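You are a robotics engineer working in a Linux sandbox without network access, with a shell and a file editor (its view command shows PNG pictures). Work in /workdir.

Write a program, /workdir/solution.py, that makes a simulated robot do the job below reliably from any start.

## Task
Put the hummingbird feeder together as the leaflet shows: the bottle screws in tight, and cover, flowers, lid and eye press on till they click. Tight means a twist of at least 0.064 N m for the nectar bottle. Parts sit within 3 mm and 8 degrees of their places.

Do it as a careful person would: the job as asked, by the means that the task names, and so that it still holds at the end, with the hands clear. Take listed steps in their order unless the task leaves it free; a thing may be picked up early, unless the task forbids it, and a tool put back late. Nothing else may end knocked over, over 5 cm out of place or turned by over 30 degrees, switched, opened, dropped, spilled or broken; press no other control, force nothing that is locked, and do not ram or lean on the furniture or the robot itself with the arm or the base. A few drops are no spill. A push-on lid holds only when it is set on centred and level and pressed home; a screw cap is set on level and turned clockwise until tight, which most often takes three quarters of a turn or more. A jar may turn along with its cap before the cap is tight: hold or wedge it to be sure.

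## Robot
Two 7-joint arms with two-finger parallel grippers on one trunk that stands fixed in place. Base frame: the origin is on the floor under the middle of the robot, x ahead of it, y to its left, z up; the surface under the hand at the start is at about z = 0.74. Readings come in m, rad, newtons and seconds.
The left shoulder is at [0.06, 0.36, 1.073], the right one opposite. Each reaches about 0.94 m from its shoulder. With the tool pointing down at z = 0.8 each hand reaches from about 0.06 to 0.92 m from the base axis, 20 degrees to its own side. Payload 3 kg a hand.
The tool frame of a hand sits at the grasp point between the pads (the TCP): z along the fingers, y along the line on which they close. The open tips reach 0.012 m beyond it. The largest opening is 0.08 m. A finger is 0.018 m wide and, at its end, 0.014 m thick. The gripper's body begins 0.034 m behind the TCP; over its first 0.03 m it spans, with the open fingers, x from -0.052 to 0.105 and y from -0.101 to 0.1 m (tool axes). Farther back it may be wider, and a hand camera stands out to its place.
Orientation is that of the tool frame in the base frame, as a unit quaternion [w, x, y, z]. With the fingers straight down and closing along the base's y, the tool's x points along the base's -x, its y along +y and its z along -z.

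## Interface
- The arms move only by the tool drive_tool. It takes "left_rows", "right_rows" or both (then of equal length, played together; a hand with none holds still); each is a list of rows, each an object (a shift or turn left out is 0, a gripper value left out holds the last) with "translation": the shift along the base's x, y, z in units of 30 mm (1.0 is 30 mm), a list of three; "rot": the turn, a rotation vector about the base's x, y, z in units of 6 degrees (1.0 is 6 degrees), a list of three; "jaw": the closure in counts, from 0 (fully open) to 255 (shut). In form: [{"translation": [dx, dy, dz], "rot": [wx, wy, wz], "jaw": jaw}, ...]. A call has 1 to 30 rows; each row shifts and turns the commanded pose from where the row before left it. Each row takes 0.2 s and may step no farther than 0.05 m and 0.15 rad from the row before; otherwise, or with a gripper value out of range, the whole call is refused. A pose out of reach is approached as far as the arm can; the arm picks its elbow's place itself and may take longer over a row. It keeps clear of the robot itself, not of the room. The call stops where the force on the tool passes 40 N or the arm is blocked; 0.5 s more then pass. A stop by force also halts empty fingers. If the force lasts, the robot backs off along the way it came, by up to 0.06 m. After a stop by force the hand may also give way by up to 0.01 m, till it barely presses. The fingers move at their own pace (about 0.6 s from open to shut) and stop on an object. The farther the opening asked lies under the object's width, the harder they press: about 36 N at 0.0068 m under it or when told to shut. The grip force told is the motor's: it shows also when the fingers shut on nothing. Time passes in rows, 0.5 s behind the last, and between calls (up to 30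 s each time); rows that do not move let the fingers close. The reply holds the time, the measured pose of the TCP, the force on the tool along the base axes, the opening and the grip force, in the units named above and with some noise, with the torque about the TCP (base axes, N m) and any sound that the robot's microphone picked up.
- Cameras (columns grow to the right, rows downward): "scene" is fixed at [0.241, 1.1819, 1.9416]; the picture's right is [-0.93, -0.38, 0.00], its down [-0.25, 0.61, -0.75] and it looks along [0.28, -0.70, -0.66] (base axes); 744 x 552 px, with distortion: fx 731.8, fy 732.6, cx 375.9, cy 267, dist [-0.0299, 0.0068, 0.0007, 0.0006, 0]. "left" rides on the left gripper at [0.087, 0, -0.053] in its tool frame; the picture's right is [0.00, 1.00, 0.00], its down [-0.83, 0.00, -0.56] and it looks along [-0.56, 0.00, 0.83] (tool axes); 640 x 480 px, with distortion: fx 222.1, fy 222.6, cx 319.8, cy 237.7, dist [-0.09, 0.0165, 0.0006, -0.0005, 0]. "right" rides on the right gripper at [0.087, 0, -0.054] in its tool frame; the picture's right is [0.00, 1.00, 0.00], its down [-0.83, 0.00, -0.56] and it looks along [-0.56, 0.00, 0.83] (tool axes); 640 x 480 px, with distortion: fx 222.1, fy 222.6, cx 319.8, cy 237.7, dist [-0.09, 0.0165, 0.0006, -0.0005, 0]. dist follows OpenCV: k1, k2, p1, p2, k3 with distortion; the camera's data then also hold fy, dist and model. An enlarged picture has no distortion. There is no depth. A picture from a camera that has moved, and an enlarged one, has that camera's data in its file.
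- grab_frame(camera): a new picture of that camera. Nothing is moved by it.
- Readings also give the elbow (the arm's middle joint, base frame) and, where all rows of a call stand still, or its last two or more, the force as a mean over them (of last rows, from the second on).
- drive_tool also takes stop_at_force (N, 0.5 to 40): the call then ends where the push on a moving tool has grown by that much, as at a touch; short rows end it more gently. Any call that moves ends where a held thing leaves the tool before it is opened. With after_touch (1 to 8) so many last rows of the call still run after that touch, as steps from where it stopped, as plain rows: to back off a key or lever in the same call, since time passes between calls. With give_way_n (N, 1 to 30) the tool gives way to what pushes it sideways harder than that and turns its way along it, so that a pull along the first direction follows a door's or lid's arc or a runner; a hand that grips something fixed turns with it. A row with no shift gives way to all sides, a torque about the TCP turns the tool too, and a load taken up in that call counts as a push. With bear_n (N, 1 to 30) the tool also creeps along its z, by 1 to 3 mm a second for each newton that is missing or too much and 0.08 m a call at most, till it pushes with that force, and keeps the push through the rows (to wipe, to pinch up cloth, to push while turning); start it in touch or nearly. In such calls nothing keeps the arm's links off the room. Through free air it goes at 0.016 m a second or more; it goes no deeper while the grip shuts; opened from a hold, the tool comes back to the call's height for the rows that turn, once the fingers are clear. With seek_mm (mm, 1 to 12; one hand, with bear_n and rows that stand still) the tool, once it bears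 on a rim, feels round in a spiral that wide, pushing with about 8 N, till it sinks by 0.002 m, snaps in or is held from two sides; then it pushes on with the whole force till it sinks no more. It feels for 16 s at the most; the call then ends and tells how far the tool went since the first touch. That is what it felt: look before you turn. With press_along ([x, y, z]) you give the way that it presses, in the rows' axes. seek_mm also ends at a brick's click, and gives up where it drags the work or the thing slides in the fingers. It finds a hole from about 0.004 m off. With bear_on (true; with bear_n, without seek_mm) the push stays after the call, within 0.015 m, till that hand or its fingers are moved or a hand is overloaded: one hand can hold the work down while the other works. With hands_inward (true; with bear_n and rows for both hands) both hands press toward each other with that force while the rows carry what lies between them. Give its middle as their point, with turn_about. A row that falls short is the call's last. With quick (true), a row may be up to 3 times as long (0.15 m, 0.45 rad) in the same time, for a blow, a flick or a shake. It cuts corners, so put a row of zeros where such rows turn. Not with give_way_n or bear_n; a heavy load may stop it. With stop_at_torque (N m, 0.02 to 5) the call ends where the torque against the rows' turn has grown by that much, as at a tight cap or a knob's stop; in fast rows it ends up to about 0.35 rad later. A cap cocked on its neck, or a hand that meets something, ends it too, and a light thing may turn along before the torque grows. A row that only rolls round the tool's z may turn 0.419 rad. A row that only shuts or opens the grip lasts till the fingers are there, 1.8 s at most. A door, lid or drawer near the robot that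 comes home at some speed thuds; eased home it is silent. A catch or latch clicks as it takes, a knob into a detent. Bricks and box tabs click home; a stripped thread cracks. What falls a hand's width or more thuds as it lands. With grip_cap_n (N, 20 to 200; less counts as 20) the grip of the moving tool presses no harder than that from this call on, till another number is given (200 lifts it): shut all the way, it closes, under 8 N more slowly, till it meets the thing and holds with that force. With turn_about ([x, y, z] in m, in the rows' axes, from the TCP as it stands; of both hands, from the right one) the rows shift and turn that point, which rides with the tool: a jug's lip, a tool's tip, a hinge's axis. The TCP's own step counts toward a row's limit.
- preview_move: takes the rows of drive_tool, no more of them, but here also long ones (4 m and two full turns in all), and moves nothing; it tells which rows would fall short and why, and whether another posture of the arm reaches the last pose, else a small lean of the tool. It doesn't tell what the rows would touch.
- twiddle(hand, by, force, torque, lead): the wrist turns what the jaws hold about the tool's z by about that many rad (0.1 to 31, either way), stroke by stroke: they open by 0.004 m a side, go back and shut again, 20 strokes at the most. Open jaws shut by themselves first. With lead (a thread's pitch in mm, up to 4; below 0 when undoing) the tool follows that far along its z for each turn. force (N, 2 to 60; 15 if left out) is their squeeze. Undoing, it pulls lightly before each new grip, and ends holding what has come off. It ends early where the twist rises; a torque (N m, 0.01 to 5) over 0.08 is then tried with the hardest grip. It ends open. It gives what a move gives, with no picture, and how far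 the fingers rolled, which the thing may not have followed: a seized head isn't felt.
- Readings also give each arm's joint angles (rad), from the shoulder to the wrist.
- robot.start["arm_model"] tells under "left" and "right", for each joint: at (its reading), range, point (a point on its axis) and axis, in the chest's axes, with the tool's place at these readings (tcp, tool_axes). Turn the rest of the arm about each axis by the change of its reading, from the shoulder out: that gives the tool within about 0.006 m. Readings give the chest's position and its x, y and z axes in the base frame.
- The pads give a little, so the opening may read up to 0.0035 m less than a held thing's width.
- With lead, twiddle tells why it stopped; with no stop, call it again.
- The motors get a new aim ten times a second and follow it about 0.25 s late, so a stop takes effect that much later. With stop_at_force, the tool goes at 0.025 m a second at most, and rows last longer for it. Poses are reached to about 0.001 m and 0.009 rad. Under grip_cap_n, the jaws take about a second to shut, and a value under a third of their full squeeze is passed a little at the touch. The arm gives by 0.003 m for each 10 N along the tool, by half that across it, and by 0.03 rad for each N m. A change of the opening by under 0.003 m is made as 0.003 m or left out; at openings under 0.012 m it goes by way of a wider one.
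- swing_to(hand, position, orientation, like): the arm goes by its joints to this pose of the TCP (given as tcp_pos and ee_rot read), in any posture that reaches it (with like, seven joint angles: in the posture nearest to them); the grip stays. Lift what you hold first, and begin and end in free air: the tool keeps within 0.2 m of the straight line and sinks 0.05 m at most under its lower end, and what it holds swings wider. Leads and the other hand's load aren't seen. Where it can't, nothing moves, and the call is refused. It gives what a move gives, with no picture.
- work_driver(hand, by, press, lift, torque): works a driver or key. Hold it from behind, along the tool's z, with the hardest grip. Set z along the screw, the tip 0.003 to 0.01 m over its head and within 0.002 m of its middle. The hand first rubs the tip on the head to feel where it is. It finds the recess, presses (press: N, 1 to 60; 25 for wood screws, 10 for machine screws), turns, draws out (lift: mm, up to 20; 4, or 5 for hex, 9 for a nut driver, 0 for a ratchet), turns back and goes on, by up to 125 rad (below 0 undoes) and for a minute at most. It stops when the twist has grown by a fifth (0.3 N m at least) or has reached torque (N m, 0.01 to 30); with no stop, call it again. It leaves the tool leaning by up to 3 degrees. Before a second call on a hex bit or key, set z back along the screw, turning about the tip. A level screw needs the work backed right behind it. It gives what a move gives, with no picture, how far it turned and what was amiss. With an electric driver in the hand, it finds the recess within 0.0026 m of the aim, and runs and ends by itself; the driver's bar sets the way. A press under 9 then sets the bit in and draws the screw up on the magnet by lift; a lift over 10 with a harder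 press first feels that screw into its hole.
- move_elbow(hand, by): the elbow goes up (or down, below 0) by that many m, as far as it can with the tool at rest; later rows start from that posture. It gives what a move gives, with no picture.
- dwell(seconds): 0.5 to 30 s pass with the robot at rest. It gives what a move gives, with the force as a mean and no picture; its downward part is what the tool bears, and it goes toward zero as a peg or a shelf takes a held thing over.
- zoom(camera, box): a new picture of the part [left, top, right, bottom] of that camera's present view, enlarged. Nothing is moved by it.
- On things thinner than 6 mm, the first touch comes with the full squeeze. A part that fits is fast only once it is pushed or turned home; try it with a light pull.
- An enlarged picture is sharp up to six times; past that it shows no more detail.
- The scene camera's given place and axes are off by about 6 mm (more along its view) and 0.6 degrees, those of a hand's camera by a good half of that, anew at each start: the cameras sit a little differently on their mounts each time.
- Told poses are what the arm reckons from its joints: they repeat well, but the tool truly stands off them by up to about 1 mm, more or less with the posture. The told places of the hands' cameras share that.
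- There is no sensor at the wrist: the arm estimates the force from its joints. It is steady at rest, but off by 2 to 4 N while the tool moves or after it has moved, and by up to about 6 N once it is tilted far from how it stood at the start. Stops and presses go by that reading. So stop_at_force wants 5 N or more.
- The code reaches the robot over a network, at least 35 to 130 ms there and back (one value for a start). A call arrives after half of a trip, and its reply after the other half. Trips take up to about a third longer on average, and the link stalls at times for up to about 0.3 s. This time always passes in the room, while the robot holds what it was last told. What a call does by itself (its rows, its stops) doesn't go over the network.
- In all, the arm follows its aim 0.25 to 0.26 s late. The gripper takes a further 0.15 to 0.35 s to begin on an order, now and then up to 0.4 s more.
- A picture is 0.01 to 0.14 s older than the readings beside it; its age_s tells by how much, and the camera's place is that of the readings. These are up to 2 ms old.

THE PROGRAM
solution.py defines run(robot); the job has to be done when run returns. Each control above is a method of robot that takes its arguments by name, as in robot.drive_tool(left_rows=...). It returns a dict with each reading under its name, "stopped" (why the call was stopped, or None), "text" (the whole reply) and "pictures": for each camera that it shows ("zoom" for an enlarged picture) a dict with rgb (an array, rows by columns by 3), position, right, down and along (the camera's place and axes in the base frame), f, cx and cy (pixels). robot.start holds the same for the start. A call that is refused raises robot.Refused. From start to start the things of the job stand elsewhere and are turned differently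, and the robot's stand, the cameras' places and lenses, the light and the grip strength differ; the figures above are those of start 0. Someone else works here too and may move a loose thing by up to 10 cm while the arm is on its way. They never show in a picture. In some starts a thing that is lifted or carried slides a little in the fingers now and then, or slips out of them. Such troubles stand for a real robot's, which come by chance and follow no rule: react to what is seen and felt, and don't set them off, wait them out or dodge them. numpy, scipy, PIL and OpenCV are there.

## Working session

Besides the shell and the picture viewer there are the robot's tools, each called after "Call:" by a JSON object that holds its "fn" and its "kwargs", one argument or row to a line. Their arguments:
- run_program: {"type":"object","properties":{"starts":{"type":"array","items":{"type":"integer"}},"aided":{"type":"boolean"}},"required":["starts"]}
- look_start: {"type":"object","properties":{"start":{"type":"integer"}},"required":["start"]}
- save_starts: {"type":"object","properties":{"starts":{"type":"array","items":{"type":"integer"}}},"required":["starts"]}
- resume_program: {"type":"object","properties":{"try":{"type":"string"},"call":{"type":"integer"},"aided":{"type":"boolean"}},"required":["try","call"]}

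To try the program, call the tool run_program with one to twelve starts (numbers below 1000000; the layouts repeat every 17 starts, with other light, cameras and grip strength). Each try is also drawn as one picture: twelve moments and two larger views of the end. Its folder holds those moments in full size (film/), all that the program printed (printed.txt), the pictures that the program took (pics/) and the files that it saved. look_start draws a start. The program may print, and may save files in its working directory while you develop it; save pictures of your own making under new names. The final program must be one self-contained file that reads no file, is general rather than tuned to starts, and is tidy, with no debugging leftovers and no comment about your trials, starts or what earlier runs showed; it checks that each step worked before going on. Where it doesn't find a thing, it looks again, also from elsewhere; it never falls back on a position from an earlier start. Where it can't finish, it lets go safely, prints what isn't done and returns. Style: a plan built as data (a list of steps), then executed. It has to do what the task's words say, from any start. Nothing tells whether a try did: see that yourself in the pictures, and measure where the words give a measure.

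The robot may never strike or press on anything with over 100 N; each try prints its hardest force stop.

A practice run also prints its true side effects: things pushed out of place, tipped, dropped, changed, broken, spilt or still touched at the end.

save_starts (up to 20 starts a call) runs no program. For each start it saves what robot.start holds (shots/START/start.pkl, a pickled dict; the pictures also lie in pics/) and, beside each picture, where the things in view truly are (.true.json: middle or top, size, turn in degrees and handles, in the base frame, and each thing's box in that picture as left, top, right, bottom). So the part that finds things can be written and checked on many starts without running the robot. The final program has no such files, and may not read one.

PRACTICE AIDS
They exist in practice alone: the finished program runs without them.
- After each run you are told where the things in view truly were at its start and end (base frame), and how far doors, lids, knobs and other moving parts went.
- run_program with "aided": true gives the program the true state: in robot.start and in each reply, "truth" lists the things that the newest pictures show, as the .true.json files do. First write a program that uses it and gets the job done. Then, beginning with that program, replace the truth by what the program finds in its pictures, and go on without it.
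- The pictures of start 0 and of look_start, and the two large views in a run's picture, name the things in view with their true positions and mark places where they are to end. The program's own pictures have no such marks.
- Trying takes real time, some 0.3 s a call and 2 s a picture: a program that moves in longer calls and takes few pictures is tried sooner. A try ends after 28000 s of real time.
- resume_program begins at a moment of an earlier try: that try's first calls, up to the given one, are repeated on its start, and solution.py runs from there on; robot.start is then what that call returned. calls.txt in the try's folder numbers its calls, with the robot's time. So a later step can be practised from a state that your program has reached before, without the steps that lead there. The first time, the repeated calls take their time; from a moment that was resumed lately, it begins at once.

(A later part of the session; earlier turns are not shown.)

```bash
cd /workdir/dev; cat p1_geom.py p2_parts.py
```

```text
import contextlib
import functools
import itertools
from dataclasses import dataclass, replace

import cv2
import numpy as np
from scipy.spatial import KDTree
from scipy.spatial.transform import Rotation

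MM = 0.001
DEG = np.pi / 180
UP = np.array([0.0, 0.0, 1.0])
EYE3 = np.eye(3)
DOWN = np.diag([-1.0, 1.0, -1.0])  # fingers down, closing along y, camera towards the robot
SIDES = ("left", "right")
TABLE = 0.74


class Setback(Exception):
    """A step did not work out; looking again and trying anew may help."""


# ---------------------------------------------------------------- geometry

def turn(vector):
    """Rotation matrices from rotation vectors."""
    vector = np.asarray(vector, float)
    return Rotation.from_rotvec(vector.reshape(-1, 3)).as_matrix().reshape(vector.shape + (3,))


def about(axis, angle):
    return turn(np.multiply.outer(angle, np.asarray(axis, float)))


def frame(rotation=EYE3, place=(0.0, 0.0, 0.0)):
    """4 x 4 poses; both arguments may be stacks."""
    rotation, place = np.asarray(rotation, float), np.asarray(place, float)
    pose = np.zeros(np.broadcast_shapes(rotation.shape[:-2], place.shape[:-1]) + (4, 4))
    pose[..., :3, :3], pose[..., :3, 3], pose[..., 3, 3] = rotation, place, 1.0
    return pose


def shifted(pose, shift):
    return frame(pose[..., :3, :3], pose[..., :3, 3] + shift)


def inverse(pose):
    return np.linalg.inv(pose)


def apply(pose, points):
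    return points @ np.swapaxes(pose[..., :3, :3], -1, -2) + pose[..., None, :3, 3]


def spot(pose, point):
    return pose[..., :3, :3] @ np.asarray(point, float) + pose[..., :3, 3]


def norm(vectors):
    return np.linalg.norm(vectors, axis=-1)


def unit(vectors):
    return vectors / (norm(vectors)[..., None] + 1e-12)


def dot(a, b):
    return np.sum(a * b, axis=-1)


def angle_between(a, b):
    return np.arctan2(norm(np.cross(a, b)), dot(a, b))


def wrap(angle, period=2 * np.pi):
    return (angle + period / 2) % period - period / 2


def heading(vector):
    return np.arctan2(vector[..., 1], vector[..., 0])


def level(angle):
    """Horizontal unit vectors."""
    return np.stack([np.cos(angle), np.sin(angle), np.zeros_like(angle)], -1)


def swing(a, b):
    """The shortest rotation vector that takes direction a to direction b."""
    return unit(np.cross(a, b)) * angle_between(a, b)[..., None]


def grid(*axes):
    return np.stack(np.meshgrid(*axes, indexing="ij"), -1).reshape(-1, len(axes))


def ball(radius, count=80):
    """Points spread evenly over a sphere."""
    heights = np.linspace(-1, 1, count)
    return radius * (level(np.arange(count) * 2.4) * np.sqrt(1 - heights ** 2)[:, None] + heights[:, None] * UP)


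def thinned(points, spacing):
    """One of the points from each cube of this size."""
    return points[np.unique(np.floor(points / spacing).astype(int) @ [1, 2 ** 12, 2 ** 24], return_index=True)[1]]


# ---------------------------------------------------------------- shapes

class Piece:
    """A profile of (radius, height) in mm, swept round the z axis of `at`.

    The profile runs with the material on its left. `lobes` gives it five petals, `marks`
    are profile points that always show as a ring; a `hole` is cut from the pieces before it
    and shows only its marks.
    """

    CELL = 0.1

    def __init__(self, profile, sides=48, at=np.eye(4), lobes=0.0, marks=(), hole=False):
        profile = np.array(profile, float)
        self.sides, self.lobes, self.hole, self.into = sides, lobes, hole, inverse(at)
        angles = np.arange(sides) * 2 * np.pi / sides
        rim = level(angles) * (1 + lobes * np.cos(5 * angles))[:, None]
        corner = apply(at, (profile[:, :1, None] * rim + profile[:, 1:, None] * UP) * MM)
        self.corner, beside = corner, np.roll(corner, -1, 1)
        normal = unit(np.cross(beside[1:] - corner[:-1], corner[1:] - beside[:-1]) / MM ** 2)
        closed = np.allclose(profile[0], profile[-1])
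        below = np.concatenate([normal[-1:] if closed else normal[:1], normal[:-1]])
        marked = np.isin(np.arange(len(normal)), marks).repeat(sides)
        self.start = np.concatenate([corner[:-1], corner[:-1]]).reshape(-1, 3)
        self.end = np.concatenate([beside[:-1], corner[1:]]).reshape(-1, 3)
        self.faces = np.stack([np.concatenate([normal, normal]).reshape(-1, 3),
                               np.concatenate([below, np.roll(normal, 1, 1)]).reshape(-1, 3)], 1)
        self.crease = dot(self.faces[:, 0], self.faces[:, 1]) < np.cos(38 * DEG)
        self.crease[:len(marked)] |= marked
        if hole:
            self.start, self.end, self.faces, self.crease = (
                edges[:len(marked)][marked] for edges in (self.start, self.end, self.faces, self.crease))
        self.floor = profile[:, 1].min() - 1
        cells = np.round((profile - [0, self.floor]) / self.CELL).astype(np.int32)
        self.section = np.zeros(cells.max(0)[::-1] + 10, np.uint8)
        cv2.fillPoly(self.section, [cells], 1)
        self.section = (cv2.dilate if hole else cv2.erode)(self.section, np.ones((5, 5)))

    def skin(self):
        """Points all over the surface, no more than 1.5 mm apart."""
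        patches = []
        for low, high in zip(self.corner, self.corner[1:]):
            rows = int(norm(high - low).max() / (1.5 * MM)) + 2
            columns = int(max(norm(ring - np.roll(ring, 1, 0)).max() for ring in (low, high)) / (1.5 * MM)) + 2
            rings = np.linspace(low, high, rows)
            patches.append(np.linspace(rings, np.roll(rings, 1, 1), columns).reshape(-1, 3))
        return np.concatenate(patches)

    def holds(self, points):
        local = apply(self.into, points) / MM
        radius = np.hypot(local[..., 0], local[..., 1])
        if self.lobes:
            radius /= 1 + self.lobes * np.cos(5 * heading(local))
        elif self.sides < 30:
            half = np.pi / self.sides
            radius *= np.cos(heading(local) % (2 * half) - half) / np.cos(half)
        rows, columns = self.section.shape
        row = np.clip((local[..., 2] - self.floor) / self.CELL, 0, rows - 1).astype(int)
        return self.section[row, np.minimum(radius / self.CELL, columns - 1).astype(int)] > 0


class Shape:
    """Pieces joined into one body, which can tell its outline from any viewpoint."""

    def __init__(self, pieces, step, clear=False):
        self.pieces, self.clear = pieces, clear
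        start, end, faces, crease = (np.concatenate([getattr(piece, name) for piece in pieces])
                                     for name in ("start", "end", "faces", "crease"))
        length = norm(end - start)
        count = np.ceil(length / (step * MM) - 1e-3).astype(int)
        self.edge = np.repeat(np.arange(len(count)), count)
        self.share = (np.arange(len(self.edge)) - (np.cumsum(count) - count)[self.edge] + 0.5) / count[self.edge]
        self.points = start[self.edge] + self.share[:, None] * (end - start)[self.edge]
        self.tangents = unit(end - start)[self.edge]
        self.lengths = (length / np.maximum(count, 1))[self.edge]
        self.faces, self.crease = faces[self.edge], crease[self.edge]
        low, high = self.points.min(0), self.points.max(0)
        self.middle, self.top = np.array([0, 0, (low[2] + high[2]) / 2]), high[2]
        self.radius = norm(self.points - self.middle).max()
        self.skin = thinned(np.concatenate([piece.skin() for piece in pieces if not piece.hole]), 1.2 * MM)

    def holds(self, points):
        inside = np.zeros(points.shape[:-1], bool)
        for piece in self.pieces:
            inside = inside & ~piece.holds(points) if piece.hole else inside | piece.holds(points)
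        return inside

    def hides(self, points, eye):
        """Which points are hidden from the eye by this body (all in the body's frame)."""
        hidden = np.zeros(len(points), bool)
        ray = unit(eye - points)
        nearest = dot(self.middle - points, ray)
        half = self.radius ** 2 - norm(points + ray * nearest[:, None] - self.middle) ** 2
        near = np.flatnonzero((half > 0) & (nearest > -self.radius))
        if len(near) and not self.clear:
            enter = np.maximum(nearest[near] - np.sqrt(half[near]), 0.4 * MM)
            leave = np.maximum(nearest[near] + np.sqrt(half[near]), enter)
            depth = enter[:, None] + (leave - enter)[:, None] * np.linspace(0, 1, 40) ** 1.6
            hidden[near] = self.holds(points[near, None] + ray[near, None] * depth[..., None]).any(1)
        return hidden

    def outline(self, eye, most):
        """Indices of up to `most` evenly spread points on the edges that show, and which are silhouette."""
        ray = unit(eye - self.points)
        facing = np.einsum("nij,nj->ni", self.faces, ray) > 0
        silhouette = facing[:, 0] != facing[:, 1]
        index = np.flatnonzero(silhouette | (self.crease & (facing[:, 0] | self.clear)))
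        run = np.cumsum(self.lengths[index] * norm(np.cross(self.tangents[index], ray[index])))
        index = index[np.unique(np.searchsorted(run, (np.arange(most) + 0.5) / most * run[-1]))]
        index = index[~self.hides(self.points[index], eye)]
        return index, silhouette[index]


def torus(radius, tube, sides, at):
    angles = np.linspace(0, 2 * np.pi, 13)
    return Piece(np.stack([radius + tube * np.cos(angles), tube * np.sin(angles)], 1), sides, at)


def box(x, y, z, at=np.eye(4)):
    """A block between the given (low, high) bounds in mm."""
    stretch = np.diag([(x[1] - x[0]) / 10, (y[1] - y[0]) / 10, 1.0]) @ about(UP, 45 * DEG)
    side = 10 / np.sqrt(2)
    return Piece([(0, z[0]), (side, z[0]), (side, z[1]), (0, z[1])], 4,
                 at @ frame(stretch, np.array([np.mean(x), np.mean(y), 0]) * MM))


def unhidden(points, eye, shapes):
    """Which points none of the (shape, pose) hides from the eye."""
    seen = np.ones(len(points), bool)
    for shape, pose in shapes:
        into = inverse(pose)
        seen[seen] = ~shape.hides(apply(into, points[seen]), spot(into, eye))
    return seen


class Group:
    """Several (shape, pose) that are seen as one, with the interface of a Shape."""

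    def __init__(self, members):
        first = members[0][0]
        self.members, self.middle, self.radius, self.clear = members, first.middle, first.radius, first.clear
        self.skin = np.concatenate([apply(pose, shape.skin) for shape, pose in members])
        self.points = np.concatenate([apply(pose, shape.points) for shape, pose in members])
        self.tangents = np.concatenate([shape.tangents @ pose[:3, :3].T for shape, pose in members])

    def outline(self, eye, most):
        indices, silhouettes, start = [], [], 0
        for number, (shape, pose) in enumerate(self.members):
            index, silhouette = shape.outline(spot(inverse(pose), eye), int(most * shape.radius / self.radius))
            seen = unhidden(self.points[start + index], eye, self.members[:number] + self.members[number + 1:])
            indices.append(start + index[seen])
            silhouettes.append(silhouette[seen])
            start += len(shape.points)
        return np.concatenate(indices), np.concatenate(silhouettes)


class Wire:
    """Straight edges that always show, with the interface of a Shape."""

    clear = False

    def __init__(self, edges, middle):
        share = np.linspace(0.12, 0.88, 9)[:, None]
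        self.points = (edges[:, :1] + share * (edges[:, 1:] - edges[:, :1])).reshape(-1, 3)
        self.tangents, self.middle = unit(edges[:, 1] - edges[:, 0]).repeat(len(share), 0), middle

    def outline(self, eye, most):
        return np.arange(len(self.points)), np.ones(len(self.points), bool)


def open_hand_edges():
    """The edges of the wide open hand that its own camera sees, in the tool frame."""
    finger = np.reshape([
        (7.4, 40.1, 10.9, 7.4, 48.8, 11.1), (8.9, 49.5, 7.6, 9.2, 49.5, -7.5),
        (8.6, 48.1, -5.8, -8.7, 48.1, -5.8), (-8.3, 47.3, -5.6, -7.6, 39.0, -5.7),
        (-8.8, 40.3, -6.8, -8.7, 40.1, 0.5), (9.1, 54.3, 8.2, 9.3, 54.4, -7.8),
        (9.4, 55.6, -6.0, 10.8, 65.2, -22.4), (10.8, 65.3, -22.9, 10.9, 65.2, -32.4),
        (-9.0, 48.4, -6.4, -9.9, 56.4, -20.3), (10.1, 52.2, -23.0, -7.3, 52.6, -22.8),
        (9.2, 48.3, -6.2, 10.7, 58.6, -24.1)], (-1, 2, 3))
    body = [[(15.05, y, -34.4), (15.05, y + 30, -34.4)] for y in (-45, -15, 15)]
    return np.concatenate([finger, finger * [1, -1, 1], body]) * MM


# ---------------------------------------------------------------- the things of the job

def fivefold(pose):
    return [frame(about(UP, k * 72 * DEG)) @ pose for k in range(5)]


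def solid(*profile, **options):
    """A piece whose profile begins and ends on its axis."""
    return Piece([(0, profile[0][1]), *profile, (0, profile[-1][1])], **options)


def bore(radius, chamfer, top, bottom, x=0, y=0, at=np.eye(4)):
    return Piece([(radius + chamfer, top), (radius, top - chamfer), (radius, bottom), (0, bottom), (0, top)], 20,
                 at @ frame(place=(x * MM, y * MM, 0)), marks=(0, 1), hole=True)


@dataclass(eq=False)
class Kind:
    """What is known of one kind of thing; its z axis points up in the finished feeder.

    `rests` are the (tilt, spin) in degrees in which it can lie, `period` is the turn about its axis
    after which it looks the same (0 if it is round) and `grips` are (width, low, high, off axis) in mm
    of the straight walls that the fingers may take.
    """
    name: str
    count: int
    colour: str
    shape: Shape
    rests: tuple = ((0, 0),)
    period: int = 0
    grips: tuple = ()
    tips: tuple = ()


BASIN = Kind("basin", 1, "red", Shape([
    solid((59, 0), (59.8, 1), (59.8, 27.6), (57.1, 27.6), (57.1, 4.6), (15.1, 4.6), (15.1, 10), (12.7, 10),
          (12.7, 4.6), sides=72),
    torus(84.4, 2.65, 20, frame(place=(0, 0, 4 * MM))),
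    *[box((59, 84), (-2.4, 2.4), (3.2, 7.2), at) for at in fivefold(np.eye(4))]], 4),
    period=72, grips=((3, 14, 27.6, 58.5),))
COVER = Kind("cover", 1, "red", Shape([
    Piece([(8, 0), (55, 0), (55, 7), (60, 7), (60, 14), (21, 14), (21, 33.1), (16.9, 33.1), (15.4, 31.6),
           (15.4, 15.5), (8, 15.5), (8, 0)], 72),
    *[bore(4.25, 1, 14, 0, 43, at=at) for at in fivefold(np.eye(4))]], 4),
    period=72, grips=((42, 15, 33, 0),))
VALVE = Kind("float valve", 1, "white", Shape([
    solid((10.4, 0), (11.75, 1), (11.75, 18.9), (3.6, 23), sides=32, marks=(1,))], 1.5),
    rests=((0, 0), (90, 0), (152, 0), (180, 0)), grips=((23.5, 1, 18.9, 0),), tips=((27, 0), (117, 0)))
FLOWER = Kind("flower", 5, "white", Shape([
    solid((3, 0), (4, 1), (4, 13.2), sides=24),
    solid((8.4, 13.1), (11.28, 15), (11.28, 21.1), sides=60, lobes=0.11),
    solid((5.2, 21.1), (5.2, 22), (4.6, 23.4), (3.2, 24), (1.5, 24), sides=24, marks=(5,))], 1),
    rests=((0, 0), (53, 36), (90, 36), (180, 0)), period=72, grips=((23, 14.8, 21.1, 0), (8, 0, 13, 0)),
    tips=((104, 36),))
BOTTLE = Kind("bottle", 1, "clear", Shape([
    solid((14.7, 0), (14.7, 15), (21, 15), (26, 27.5), (26, 115.5), (23, 115.5), marks=(6,))], 3, clear=True),
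    rests=((0, 0), (90, 0), (180, 0)), grips=((52, 28, 115.5, 0), (29.4, 0, 15, 0)))
LID = Kind("lid", 1, "red", Shape([
    solid((22, 0), (22, 7.5), (26.8, 7.5), (26.8, 22.2), (5.2, 22.2), (4.3, 21.3), (4.3, 8), sides=64)], 2),
    rests=((0, 0), (90, 0), (180, 0)), grips=((53.6, 7.5, 22.2, 0),), tips=((98, 0), (36, 0)))
EYE = Kind("hanging eye", 1, "gold", Shape([
    solid((2.8, 0), (4, 1.2), (4, 12), (7.5, 12), (7.5, 26.8), sides=32),
    torus(12, 2.4, 12, frame(about((0, 1, 0), 90 * DEG), (0, 0, 40.1 * MM)))], 1.2),
    rests=((100.5, 0),), period=180, grips=((15, 12, 26.8, 0),))
LONG_BOARD = Kind("long board", 1, "wood", Shape([
    box((-85, 85), (-55, 55), (0, 22)),
    *[bore(4.5, 0.5, 22, 8, x, y) for x in (-60, 0, 60) for y in (-28, 28)]], 5), period=180)
SQUARE_BOARD = Kind("square board", 1, "wood", Shape([
    box((-45, 45), (-45, 45), (0, 22)), bore(15.5, 0.5, 22, 4)], 4), period=90)
LEAFLET_LEAN = 36 * DEG
LEAFLET = Kind("leaflet", 1, "paper", Shape([
    box((0, 4), (-210, 210), (0, 325), frame(about((0, 1, 0), LEAFLET_LEAN), (0, 0, 2 * MM)))], 8), period=360)
```

```bash
cd /workdir; cat runs/035_start68/printed.txt | tail -30; grep -n -i "drag" runs/035_start68/log.txt | head; cat lg; cat dev/hooks.py
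```

```text
[468] setback: the bottle slipped out of the fingers
MB 379 real 1164 cpu 275 sim 849.4
#!/bin/bash
# lg run t0 t1
awk -v a=$2 -v b=$3 '{t=substr($0,2,6)+0; if (t>=a && t<=b) print}' /workdir/runs/$1*/log.txt | cut -c1-${4:-190}


# ======================= dev hooks
import time as _t, pickle as _pk, traceback as _tb
_G={'n':0,'job':None,'log':open('log.txt','w')}
def _log(*a):
    j=_G['job']; c=j.arm.readings['clock'] if j else 0
    print(f'[{c:6.1f}]',*a,file=_G['log'],flush=True)
def _f(v,k=1): return '('+' '.join(f'{x:.{k}f}' for x in np.ravel(v))+')'
def _shot(name,views,things,others=()):
    for v in views[:1]:
        im=np.ascontiguousarray(v.rgb).copy()
        for shape,pose,col in things:
            for u in trace(shape,pose,v,300,others)[2]: cv2.circle(im,(int(u[0]*16),int(u[1]*16)),14,col,-1,cv2.LINE_AA,4)
        _pk.dump([dict(jpg=cv2.imencode('.jpg',w.rgb,[1,92])[1],pose=w.pose,blocks=w.blocks,focal=w.focal,centre=w.centre,fit=things[0][1]) for w in views],open(f"v{_G['n']+1:03d}.pkl",'wb'))
        _G['n']+=1; cv2.putText(im,f"{_G['n']} {name}",(5,22),0,.7,(255,255,0),2)
        cv2.imwrite(f"o{_G['n']:03d}.jpg",im[...,::-1],[cv2.IMWRITE_JPEG_QUALITY,85])
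_locate=locate
def locate(kind,poses,views,spread,others=(),**k):
    r=_locate(kind,poses,views,spread,others,**k)
    if not _G.get('quiet'):
        d=r.pose[:3,3]-poses[len(poses)//2][:3,3]
        _shot(f'{kind.name} {r.support:.2f}',views,[(kind.shape,r.pose,(0,255,0))],others)
        _log(f"   #{_G['n']} locate {kind.name} n={len(poses)} sup={r.support:.2f} d={_f(d*1000)} at={_f(r.middle,4)} tilt={np.degrees(r.tilt):.1f} yaw={np.degrees(heading(r.pose[:3,0])):.0f}")
    return r
def _wrap(cls,name,before=None,after=None):
    f=getattr(cls,name)
    def g(self,*a,**k):
        if before: before(self,*a,**k)
        r=f(self,*a,**k)
        if after: after(r,self,*a,**k)
        return r
    g.__name__=name; setattr(cls,name,g)
def _call(r,self,control,**k):
    if 'tr' in _G: _G['tr'].append(f"{self.force[2]:.0f}N/{norm(self.force[:2]):.0f}@{(self.pose[2,3]*1000)%100:.1f}")
    if control=='zoom': _G['pic']=r['pictures']['zoom']
    if r.get('truth'):
        for t in r['truth']: _G.setdefault('truth',{})[t['name'],round(t['centre'][0],2),round(t['centre'][1],2)]=t
        for t in r['truth']: _G.setdefault('recent',{})[t['name'],round(t['centre'][0],2),round(t['centre'][1],2)]=t
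    if r.get('stopped') or r.get('heard'): _log('   !',control,self.side,(r.get('stopped') or '').split('hand): ')[-1][:45].replace('\n',' '),'heard',r.get('heard'),'p',_f(self.pose[:3,3],4),'F',_f(self.force),'gap',self.gap)
    if control!='preview_move' and 'out of reach' in r.get('text',''): _log('   ! out of reach',_f(self.readings[f'{self.side}_joint angles'],2))
    if control=='preview_move' and 'every row is in reach' not in r['text']: _log('   preview:',r['text'][:300].replace('\n',' '))
_wrap(Arm,'call',after=_call)
_wrap(Arm,'feel',after=lambda r,s,p,*a,**k:_log(f'   feel short={r*1000:.1f}',_f((s.pose[:3,3]-p[:3,3])*1000),'F',_f(s.force)))
_wrap(Arm,'settle',after=lambda r,s,p,*a,**k:miss(s.pose,p)[0]>.0009 and _log(f'   settle left',_f((s.pose[:3,3]-p[:3,3])*1000),f'{np.degrees(miss(s.pose,p)[1]):.2f}'))
0 and _wrap(Arm,'unload',before=lambda s,i:_log('   unload F',_f(s.force),'idle',_f(i),'p',_f(s.pose[:3,3],4)),after=lambda r,s,i:_log('      ->',_f(s.force),'p',_f(s.pose[:3,3],4)))
def _jt(r,s,*a,**k):
    q=np.array(s.readings[f'{s.side}_joint angles']); (abs(q[0])>1.2 or q[1]<0.1) and _log('   joints',s.side[0],_f(q,2),'elbow',_f(s.readings[f'{s.side}_elbow'],2),'tcp',_f(s.pose[:3,3],2),'z',_f(s.pose[:3,2],1))
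_wrap(Arm,'travel',after=_jt)
def _pu(s,e): _G['tr']=[]
_wrap(Arm,'push',_pu,lambda r,s,e:_log('   push',' '.join(_G.pop('tr')),'clicked',e()))
_wrap(Arm,'calibrate',after=lambda r,s:_log('calibrated',s.side,s.calibrated))
def _init(r,s,robot): _G['job']=s
_wrap(Job,'__init__',after=_init)
def _ph(r,s):
    _pk.dump([dict(jpg=cv2.imencode('.jpg',w.rgb,[1,92])[1],pose=w.pose,blocks=w.blocks,focal=w.focal,centre=w.centre,fit=k) for k in (0,1) for w in r[k]],open(f"v{900+s.surveys}.pkl",'wb'))
_wrap(Job,'photograph_table',after=_ph)
_gather=gather
def gather(kinds,o,v,known,*a):
    r=_gather(kinds,o,v,known,*a); m=sum(k.count-sum(t.kind is k for t in known+r) for k in kinds)
    if m: _log('   missing',m,[k.name for k in kinds])
    return r
def _sv0(s,step): _G['quiet']=True; _G['recent']={}; _log('survey')
def _sv1(r,s,step):
    _G['quiet']=False; _log('  found',[(t.kind.name[:6],_f(t.middle[:2],3),round(np.degrees(t.tilt)),round(float(t.support),2)) for t in s.things if s.surveys==1 or t.kind is step.kind or t.kind is BASIN or t.support<.5])
    if s.surveys>1:
        T=[t for t in _G.get('recent',{}).values() if step.kind.name.split()[-1] in t['name'].split()[-1]]
        _log('  truth',[(_f(t['centre'],3),t.get('tilt')) for t in T])
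    _G['recent']={}
_wrap(Job,'survey',_sv0,_sv1)
def _tk(s,part,plan):
    t=[np.degrees(angle_between(p[:3,2],-UP))*(1 if p[2,0]>0 else -1) for p in (plan.take,plan.put)]
    _log(f'take {part.kind.name} at {_f(part.middle,3)} tilt {np.degrees(part.tilt):.0f} {plan.side} score {plan.score:.1f} tilts {_f(t,0)} w={plan.width} goal {_f(plan.goal[:3,3],3)} {np.degrees(angle_between(plan.goal[:3,2],UP)):.0f}')
_wrap(Job,'take',_tk,lambda r,s,p,pl:_log('   hold',None if r is None else _f(r[:3,3]*1000),'gap',s.arm.gap))
_look_at=Arm.look_at
def look_at(self,*a):
    _G['view']=_look_at(self,*a); return _G['view']
Arm.look_at=look_at
def _sh(r,s,part,hold):
    m=refine(part.kind.shape,part.pose,[_G['view']],(.01,)*6,(0.3,))
    _shot(f'held {m.support:.2f}',[_G['view']],[(part.kind.shape,part.pose,(0,255,0))])
    _log(f"   #{_G['n']} held sup={m.support:.2f} d={_f((spot(r,part.kind.shape.middle)-spot(hold,part.kind.shape.middle))*1000)} rot={_f(np.degrees(Rotation.from_matrix(r[:3,:3]@hold[:3,:3].T).as_rotvec()))}")
_wrap(Job,'sight_held',after=_sh)
DROPS={}
_carry=Job.carry
def carry(self,part,hold,pose):
    name=part.kind.name.split()[-1]; arm=self.arm
    if DROPS.get(name,0)>0 and miss(arm.pose,pose)[0]>0.08:
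        DROPS[name]-=1; rng=np.random.default_rng(int(arm.readings['clock']*10))
        def drive(rows,**o):
            del arm.drive
            k=int(rng.integers(3,max(4,min(len(rows)-2,14)))); rows=[dict(r) for r in rows[:k+3]]
            rows[k]['jaw']=int(np.clip(255*(1-(arm.gap+.012)/.08),0,255)); arm.drive(rows); _log('   DEV DROP',name,_f(arm.pose[:3,3],3))
            arm.call('dwell',seconds=0.5); return False
        arm.drive=drive
    return _carry(self,part,hold,pose)
Job.carry=carry
_wrap(Arm,'call',after=lambda r,s,c,**k: c=='swing_to' and _log('   SWING',s.side,_f(s.readings[f'{s.side}_joint angles'],2)))
WEDGE={}
_carry2=Job.carry
def carry2(self,part,hold,pose):
    name=part.kind.name.split()[-1]; arm=self.arm
    if self.built and WEDGE.get(name) and miss(arm.pose,pose)[0]>0.08 and pose[2,3]>.8 and norm((spot(pose@hold,part.kind.shape.middle)-self.built[0].middle)[:2])<.05:
        WEDGE[name]-=1
        if WEDGE[name]%3==0:
            b=self.built[0]; m=spot(pose@hold,part.kind.shape.middle); a=max(heading(b.pose[:3,0])+(36+72*np.arange(5))*DEG,key=lambda a:dot(level(a),-pose[:3,2]*[-1,-1,0]-[.01,0,0])*-1)
            goal=shifted(pose,b.middle*[1,1,0]+.0745*level(a)+UP*.80-m); _carry2(self,part,hold,goal); arm.feel(shifted(goal,-UP*.035)); _log('   DEV WEDGE',name)
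            arm.set_gap(arm.gap+.01); raise Setback('dev wedge')
    return _carry2(self,part,hold,pose)
Job.carry=carry2
PINCH=[0]
_advance=Job.advance
def advance(self,step,parts):
    near=[p for p in parts if norm((p.middle-self.built[0].middle)[:2])<.09 and p.middle[2]<.765]
    if PINCH[0] and near:
        PINCH[0]-=1; P=pinches(near[0],self.others(near[0]),self.overview); _log('   DEV PINCH',len(P))
        if P: return self.relocate(near[0],spread_out(P))
    return _advance(self,step,parts)
Job.advance=advance
def _tw0(s): _G['tq']=s.arm.readings[f'{s.arm.side}_ft_torque'][2]
_sf=Job.sight_feeder
def sight_feeder(self,kind,*a):
    if 'tq' in _G:
        _G.pop('tq'); _log('   twist',round(self.arm.readings[f'{self.arm.side}_ft_torque'][2],3),'F',_f(self.arm.force),'z',round(self.arm.pose[2,3],4))
    return _sf(self,kind,*a)
Job.sight_feeder=sight_feeder
_wrap(Job,'turns_feeder_along',_tw0,lambda r,s:r and _log('   TIGHT'))
MOVES=[]
_carry_out=carry_out
def carry_out(job,step):
    if [s is step for s in PLAN].index(True) in MOVES:
        _bs=building_sites
        globals()['building_sites']=lambda b,*a:[s for s in _bs(b,*a) if norm((s-b.middle)[:2])>.07]
        try: job.move_feeder(); _log('   DEV MOVED')
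        except Setback as e: print('dev move:',e); job.let_go(); job.survey(step)
        globals()['building_sites']=_bs
    return _carry_out(job,step)
_print=print
def print(*a,**k):
    if 'file' in k: return _print(*a,**k)
    _log('##',*a)
    import sys
    if sys.exc_info()[0] not in (None,Setback): _log(_tb.format_exc()); _print(_tb.format_exc()[-500:])
    if not str(a[0]).startswith('done'): _print(f"[{_G['job'].arm.readings['clock']:.0f}]",*a)
_run=run
def run(robot):
    t0=_t.time()
    try: _run(robot)
    except Exception: _log(_tb.format_exc()); _print(_tb.format_exc()[-700:])
    import resource; _print('MB',resource.getrusage(0).ru_maxrss//1024,'real',round(_t.time()-t0),'cpu',round(_t.process_time()),'sim',_G['job'].arm.readings['clock'])
```

```bash
cd /workdir/dev; cat p3_view.py
```

```text
# ---------------------------------------------------------------- pictures

CONTRAST = 4.0  # of an edge that is as likely real as not, in per cent for each pixel


def hand_blocks(gap):
    """The hand in its tool frame, as maps from the unit cube to each of its blocks."""
    def block(x, y, z, lean=0.0):
        size = np.diag([x[1] - x[0], y[1] - y[0], z[1] - z[0]]).astype(float)
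        size[1, 2] = lean
        return frame(size * MM, np.array([x[0], y[0], z[0]]) * MM)

    half = gap / MM / 2
    finger = [block((-9, 9), (half, half + 14), (-7.5, 12)),
              block((-10, 10), (half + 16, half + 27), (-25, -7.5), lean=-10.5),
              block((-10.5, 10.5), (half + 10, half + 27), (-34, -25))]
    body = [block((-21, 21), (-102, 102), (-60, -34)), block((-29, 29), (-102, 102), (-112, -60)),
            block((-52, -29), (-17, 17), (-79, -41)), block((74, 110), (-15, 15), (-81, -46))]
    return np.array(finger + [np.diag([1.0, -1, 1, 1]) @ b for b in finger] + body)


def behind_blocks(points, eye, blocks):
    into = inverse(blocks)
    start, ray = apply(into, points), apply(into, eye[None]) - apply(into, points)
    ray[np.abs(ray) < 1e-9] = 1e-9
    a, b = (0.02 - start) / ray, (0.98 - start) / ray
    enter, leave = np.minimum(a, b).max(-1), np.maximum(a, b).min(-1)
    return ((enter < leave) & (leave > 0) & (enter < 1)).any(0)


class View:
    """A picture with the pose of its camera; `blocks` are the parts of the hand that it may show."""

    def __init__(self, picture, pose, blocks=None):
        self.rgb, self.pose, self.blocks = picture["rgb"], pose, blocks
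        self.focal = np.array([picture["f"], picture.get("fy", picture["f"])])
        self.centre = np.array([picture["cx"], picture["cy"]]) - 0.5
        self.dist = np.asarray(picture.get("dist", np.zeros(5)), float)
        self.size = np.array(self.rgb.shape[1::-1])
        self.eye = pose[:3, 3]
        self.cache = {}

    def project(self, points):
        local = (points - self.eye) @ self.pose[:3, :3]
        plane = local[..., :2] / np.maximum(local[..., 2:], 1e-4)
        if self.dist.any():
            square = np.minimum(dot(plane, plane), 6.0)[..., None]
            plane = plane * (1 + self.dist[0] * square + self.dist[1] * square ** 2)
        return plane * self.focal + self.centre

    def shows(self, points, border=3):
        pixels = self.project(points)
        inside = ((pixels > border) & (pixels < self.size - 1 - border)).all(-1)
        if self.blocks is not None and inside.any():
            inside[inside] = ~behind_blocks(points[inside], self.eye, self.blocks)
        return inside

    def free_of(self, things):
        """A mask of the pixels that show neither the hand nor one of the things."""
        mask = np.ones(self.rgb.shape[:2], np.float32)
        corners = apply(self.blocks, grid(*[(0.0, 1.0)] * 3))
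        for points in [*corners, *(thing.points for thing in things)]:
            ahead = points[(points - self.eye) @ self.pose[:3, 2] > 0.01]
            if len(ahead):
                cv2.fillConvexPoly(mask, cv2.convexHull(self.project(ahead).astype(np.int32)), 0)
        return cv2.erode(mask, np.ones((9, 9)))

    def scale(self, point):
        """Pixels per metre at a point."""
        return self.focal[0] / max((point - self.eye) @ self.pose[:3, 2], 1e-3)

    def smooth(self, blur):
        if blur not in self.cache:
            self.cache[blur] = cv2.GaussianBlur(self.rgb.astype(np.float32), (0, 0), blur)
        return self.cache[blur]

    def faintest(self):
        """The contrast at which an edge stands out from the grain of this picture."""
        if "faintest" not in self.cache:
            tones = 100 * self.smooth(0.9)[::4] / (self.rgb.mean((0, 1)) + 40)
            self.cache["faintest"] = np.clip(4.5 * np.median(norm(np.diff(tones, axis=1))), 1.6, CONTRAST)
        return self.cache["faintest"]

    def tint(self):
        """How much redder than green each pixel is, which sets the clear bottle off from the table."""
        if "tint" not in self.cache:
            tones = np.log(self.smooth(2.0) + 8)
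            self.cache["tint"] = tones[..., 0] - tones[..., 1]
        return self.cache["tint"]

    def edges(self, reach):
        """Edge strength times (cos, sin) of twice the edge's direction, spread over `reach` pixels."""
        key = ("edges", max(1, round(reach)))
        if key not in self.cache:
            tones = 100 * np.log(self.smooth(1.2) + 40)
            gx, gy = (cv2.Sobel(tones, cv2.CV_32F, *order) / 8 for order in ((1, 0), (0, 1)))
            power = dot(gx, gx) + dot(gy, gy)
            field_ = np.stack([dot(gx, gx) - dot(gy, gy), 2 * dot(gx, gy)], -1) / (power + 3.0 ** 2)[..., None]
            self.cache[key] = cv2.GaussianBlur(field_, (0, 0), key[1]) * np.hypot(1, key[1] / 2)
        return self.cache[key]


def sample(image, pixels):
    pixels = pixels.astype(np.float32)
    return cv2.remap(image, pixels[..., 0], pixels[..., 1], cv2.INTER_LINEAR, borderMode=cv2.BORDER_REPLICATE)


def trace(shape, pose, view, most, others=()):
    """The visible outline: indices, points, pixels, unit normals in the picture and weights."""
    index, silhouette = shape.outline(spot(inverse(pose), view.eye), most)
    points = apply(pose, shape.points[index])
    seen = view.shows(points)
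    seen[seen] = unhidden(points[seen], view.eye, others)
    index, points = index[seen], points[seen]
    pixels = view.project(points)
    along = unit(view.project(points + 1e-4 * shape.tangents[index] @ pose[:3, :3].T) - pixels)
    return index, points, pixels, along[:, ::-1] * [-1, 1], np.where(silhouette[seen], 1.0, 0.5)


def find_edges(view, pixels, normals, reach, faint):
    """Along each normal, the offset of the best edge within `reach` pixels and how sure it is."""
    steps = np.arange(-np.ceil(reach) - 2, np.ceil(reach) + 2.1, 0.5)
    colours = sample(view.smooth(0.9), pixels[:, None] + steps[:, None] * normals[:, None])
    tones = 100 * colours / (colours.mean(1, keepdims=True) + 40)
    slope, steps = norm(tones[:, 2:] - tones[:, :-2]), steps[2:-2]
    before, here, after = slope[:, :-2], slope[:, 1:-1], slope[:, 2:]
    contrast = view.faintest() if faint else CONTRAST
    sure = np.where((here >= before) & (here > after), here ** 2 / (here ** 2 + contrast ** 2), 0)
    best = (sure * np.exp(-0.5 * (steps / reach) ** 2)).argmax(1)
    before, here, after, sure = (a[np.arange(len(best)), best] for a in (before, here, after, sure))
    return steps[best] + 0.25 * (before - after) / np.minimum(before - 2 * here + after, -1e-6), sure


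@dataclass
class Match:
    """A shape fitted to pictures.

    `support` is the share of its outline that lies on edges, `surplus` by how many points that is more than half.
    """
    pose: np.ndarray
    support: float = 0.0
    surplus: float = 0.0


def refine(shape, pose, views, slack, reaches=(1.5, 1.0, 0.6, 0.4, 0.3), axes=EYE3, others=(), most=320):
    """Pull a shape's outline onto the edges of the views.

    `slack` is how far it may shift (mm) along and turn (degrees) about the `axes`; `reaches` is how
    far, in mm, edges are looked for in each round.
    """
    stiff = np.diag(1 / (np.array(slack, float) * np.repeat([MM, DEG], 3)) ** 2)
    first, moved = pose, np.zeros(6)
    pivot = spot(first, shape.middle)
    for reach in reaches:
        rows, misses, weights, widths = [], [], [], []
        for view in views:
            _, points, pixels, normals, weight = trace(shape, pose, view, most, others)
            if len(points) < 6:
                continue
            width = max(reach * MM * view.scale(points.mean(0)), 2.0)
            miss, sure = find_edges(view, pixels, normals, width, shape.clear)
            pull = np.stack([dot(view.project(points + 1e-4 * axis) - pixels, normals) for axis in EYE3], 1) / 1e-4
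            arm = points - spot(pose, shape.middle)
            rows.append(np.hstack([pull @ axes, np.cross(arm, pull) @ axes]))
            misses.append(miss), weights.append(weight * sure), widths.append(np.full(len(miss), width / 3))
        if not rows:
            return Match(first)
        rows, misses, weights, widths = map(np.concatenate, (rows, misses, weights, widths))
        step = np.zeros(6)
        for narrowing in (2.0, 1.4, 1.0, 1.0):
            trust = 0.3 * weights / ((widths * narrowing) ** 2 + (misses - rows @ step) ** 2)
            step = np.linalg.solve((rows.T * trust) @ rows + stiff, (rows.T * trust) @ misses - stiff @ moved)
        moved = moved + step
        spin = turn(axes @ moved[3:])
        pose = frame(spin @ first[:3, :3], spin @ (first[:3, 3] - pivot) + pivot + axes @ moved[:3])
    hits = total = 0
    for view in views:
        _, points, pixels, normals, weight = trace(shape, pose, view, most, others)
        if len(points) >= 6:
            width = max(0.3 * MM * view.scale(points.mean(0)), 1.3)
            miss, sure = find_edges(view, pixels, normals, width, shape.clear)
            hits += weight @ (sure * np.exp(-0.5 * (miss / width) ** 4))
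            total += weight.sum()
    return Match(pose, hits / max(total, 20), hits - total / 2)


def scan(shape, poses, shifts, views, grain, others=(), keep=4, cluttered=False):
    """The best few of the given poses, each moved by the shift that lays its outline best on edges.

    The `shifts` are one array for all poses, or a list with an array for each. A clear thing has a faint
    outline, so its tint counts too or, in `cluttered` places, its reflections.
    """
    found = []
    for pose, shifts in zip(poses, shifts if isinstance(shifts, list) else itertools.repeat(shifts)):
        score, total = np.zeros(len(shifts)), 0.0
        for view in views:
            _, points, pixels, normals, weight = trace(shape, pose, view, 130, others)
            if len(points) < 6:
                continue
            reach, moved = grain * view.scale(points[0]), view.project(points + shifts[:, None])
            doubled = np.stack([normals[:, 0] ** 2 - normals[:, 1] ** 2, 2 * normals[:, 0] * normals[:, 1]], 1)
            merit = np.minimum(dot(sample(view.edges(reach / 2), moved), doubled), 1)
            middle = spot(pose, shape.middle)
            if shape.clear and cluttered:
                inside = (moved + view.project(middle + shifts[:, None])) / 2
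                merit += 2 * np.minimum(norm(sample(view.edges(reach), inside)), 1)
            elif shape.clear:
                out = normals * reach * np.sign(dot(normals, pixels - view.project(middle)))[:, None]
                merit += np.clip((sample(view.tint(), moved - out) - sample(view.tint(), moved + out)) / 0.06, -1, 1)
            score += (merit * ((moved > 0) & (moved < view.size)).all(-1)) @ weight
            total += weight.sum()
        for _ in range(-(-keep // len(poses))):
            best = score.argmax()
            found.append((score[best] / (total + 8), shifted(pose, shifts[best])))
            score[norm(shifts - shifts[best]) < 1.5 * grain] = -np.inf
    return [pose for _, pose in sorted(found, key=lambda pair: -pair[0])[:keep]]
```

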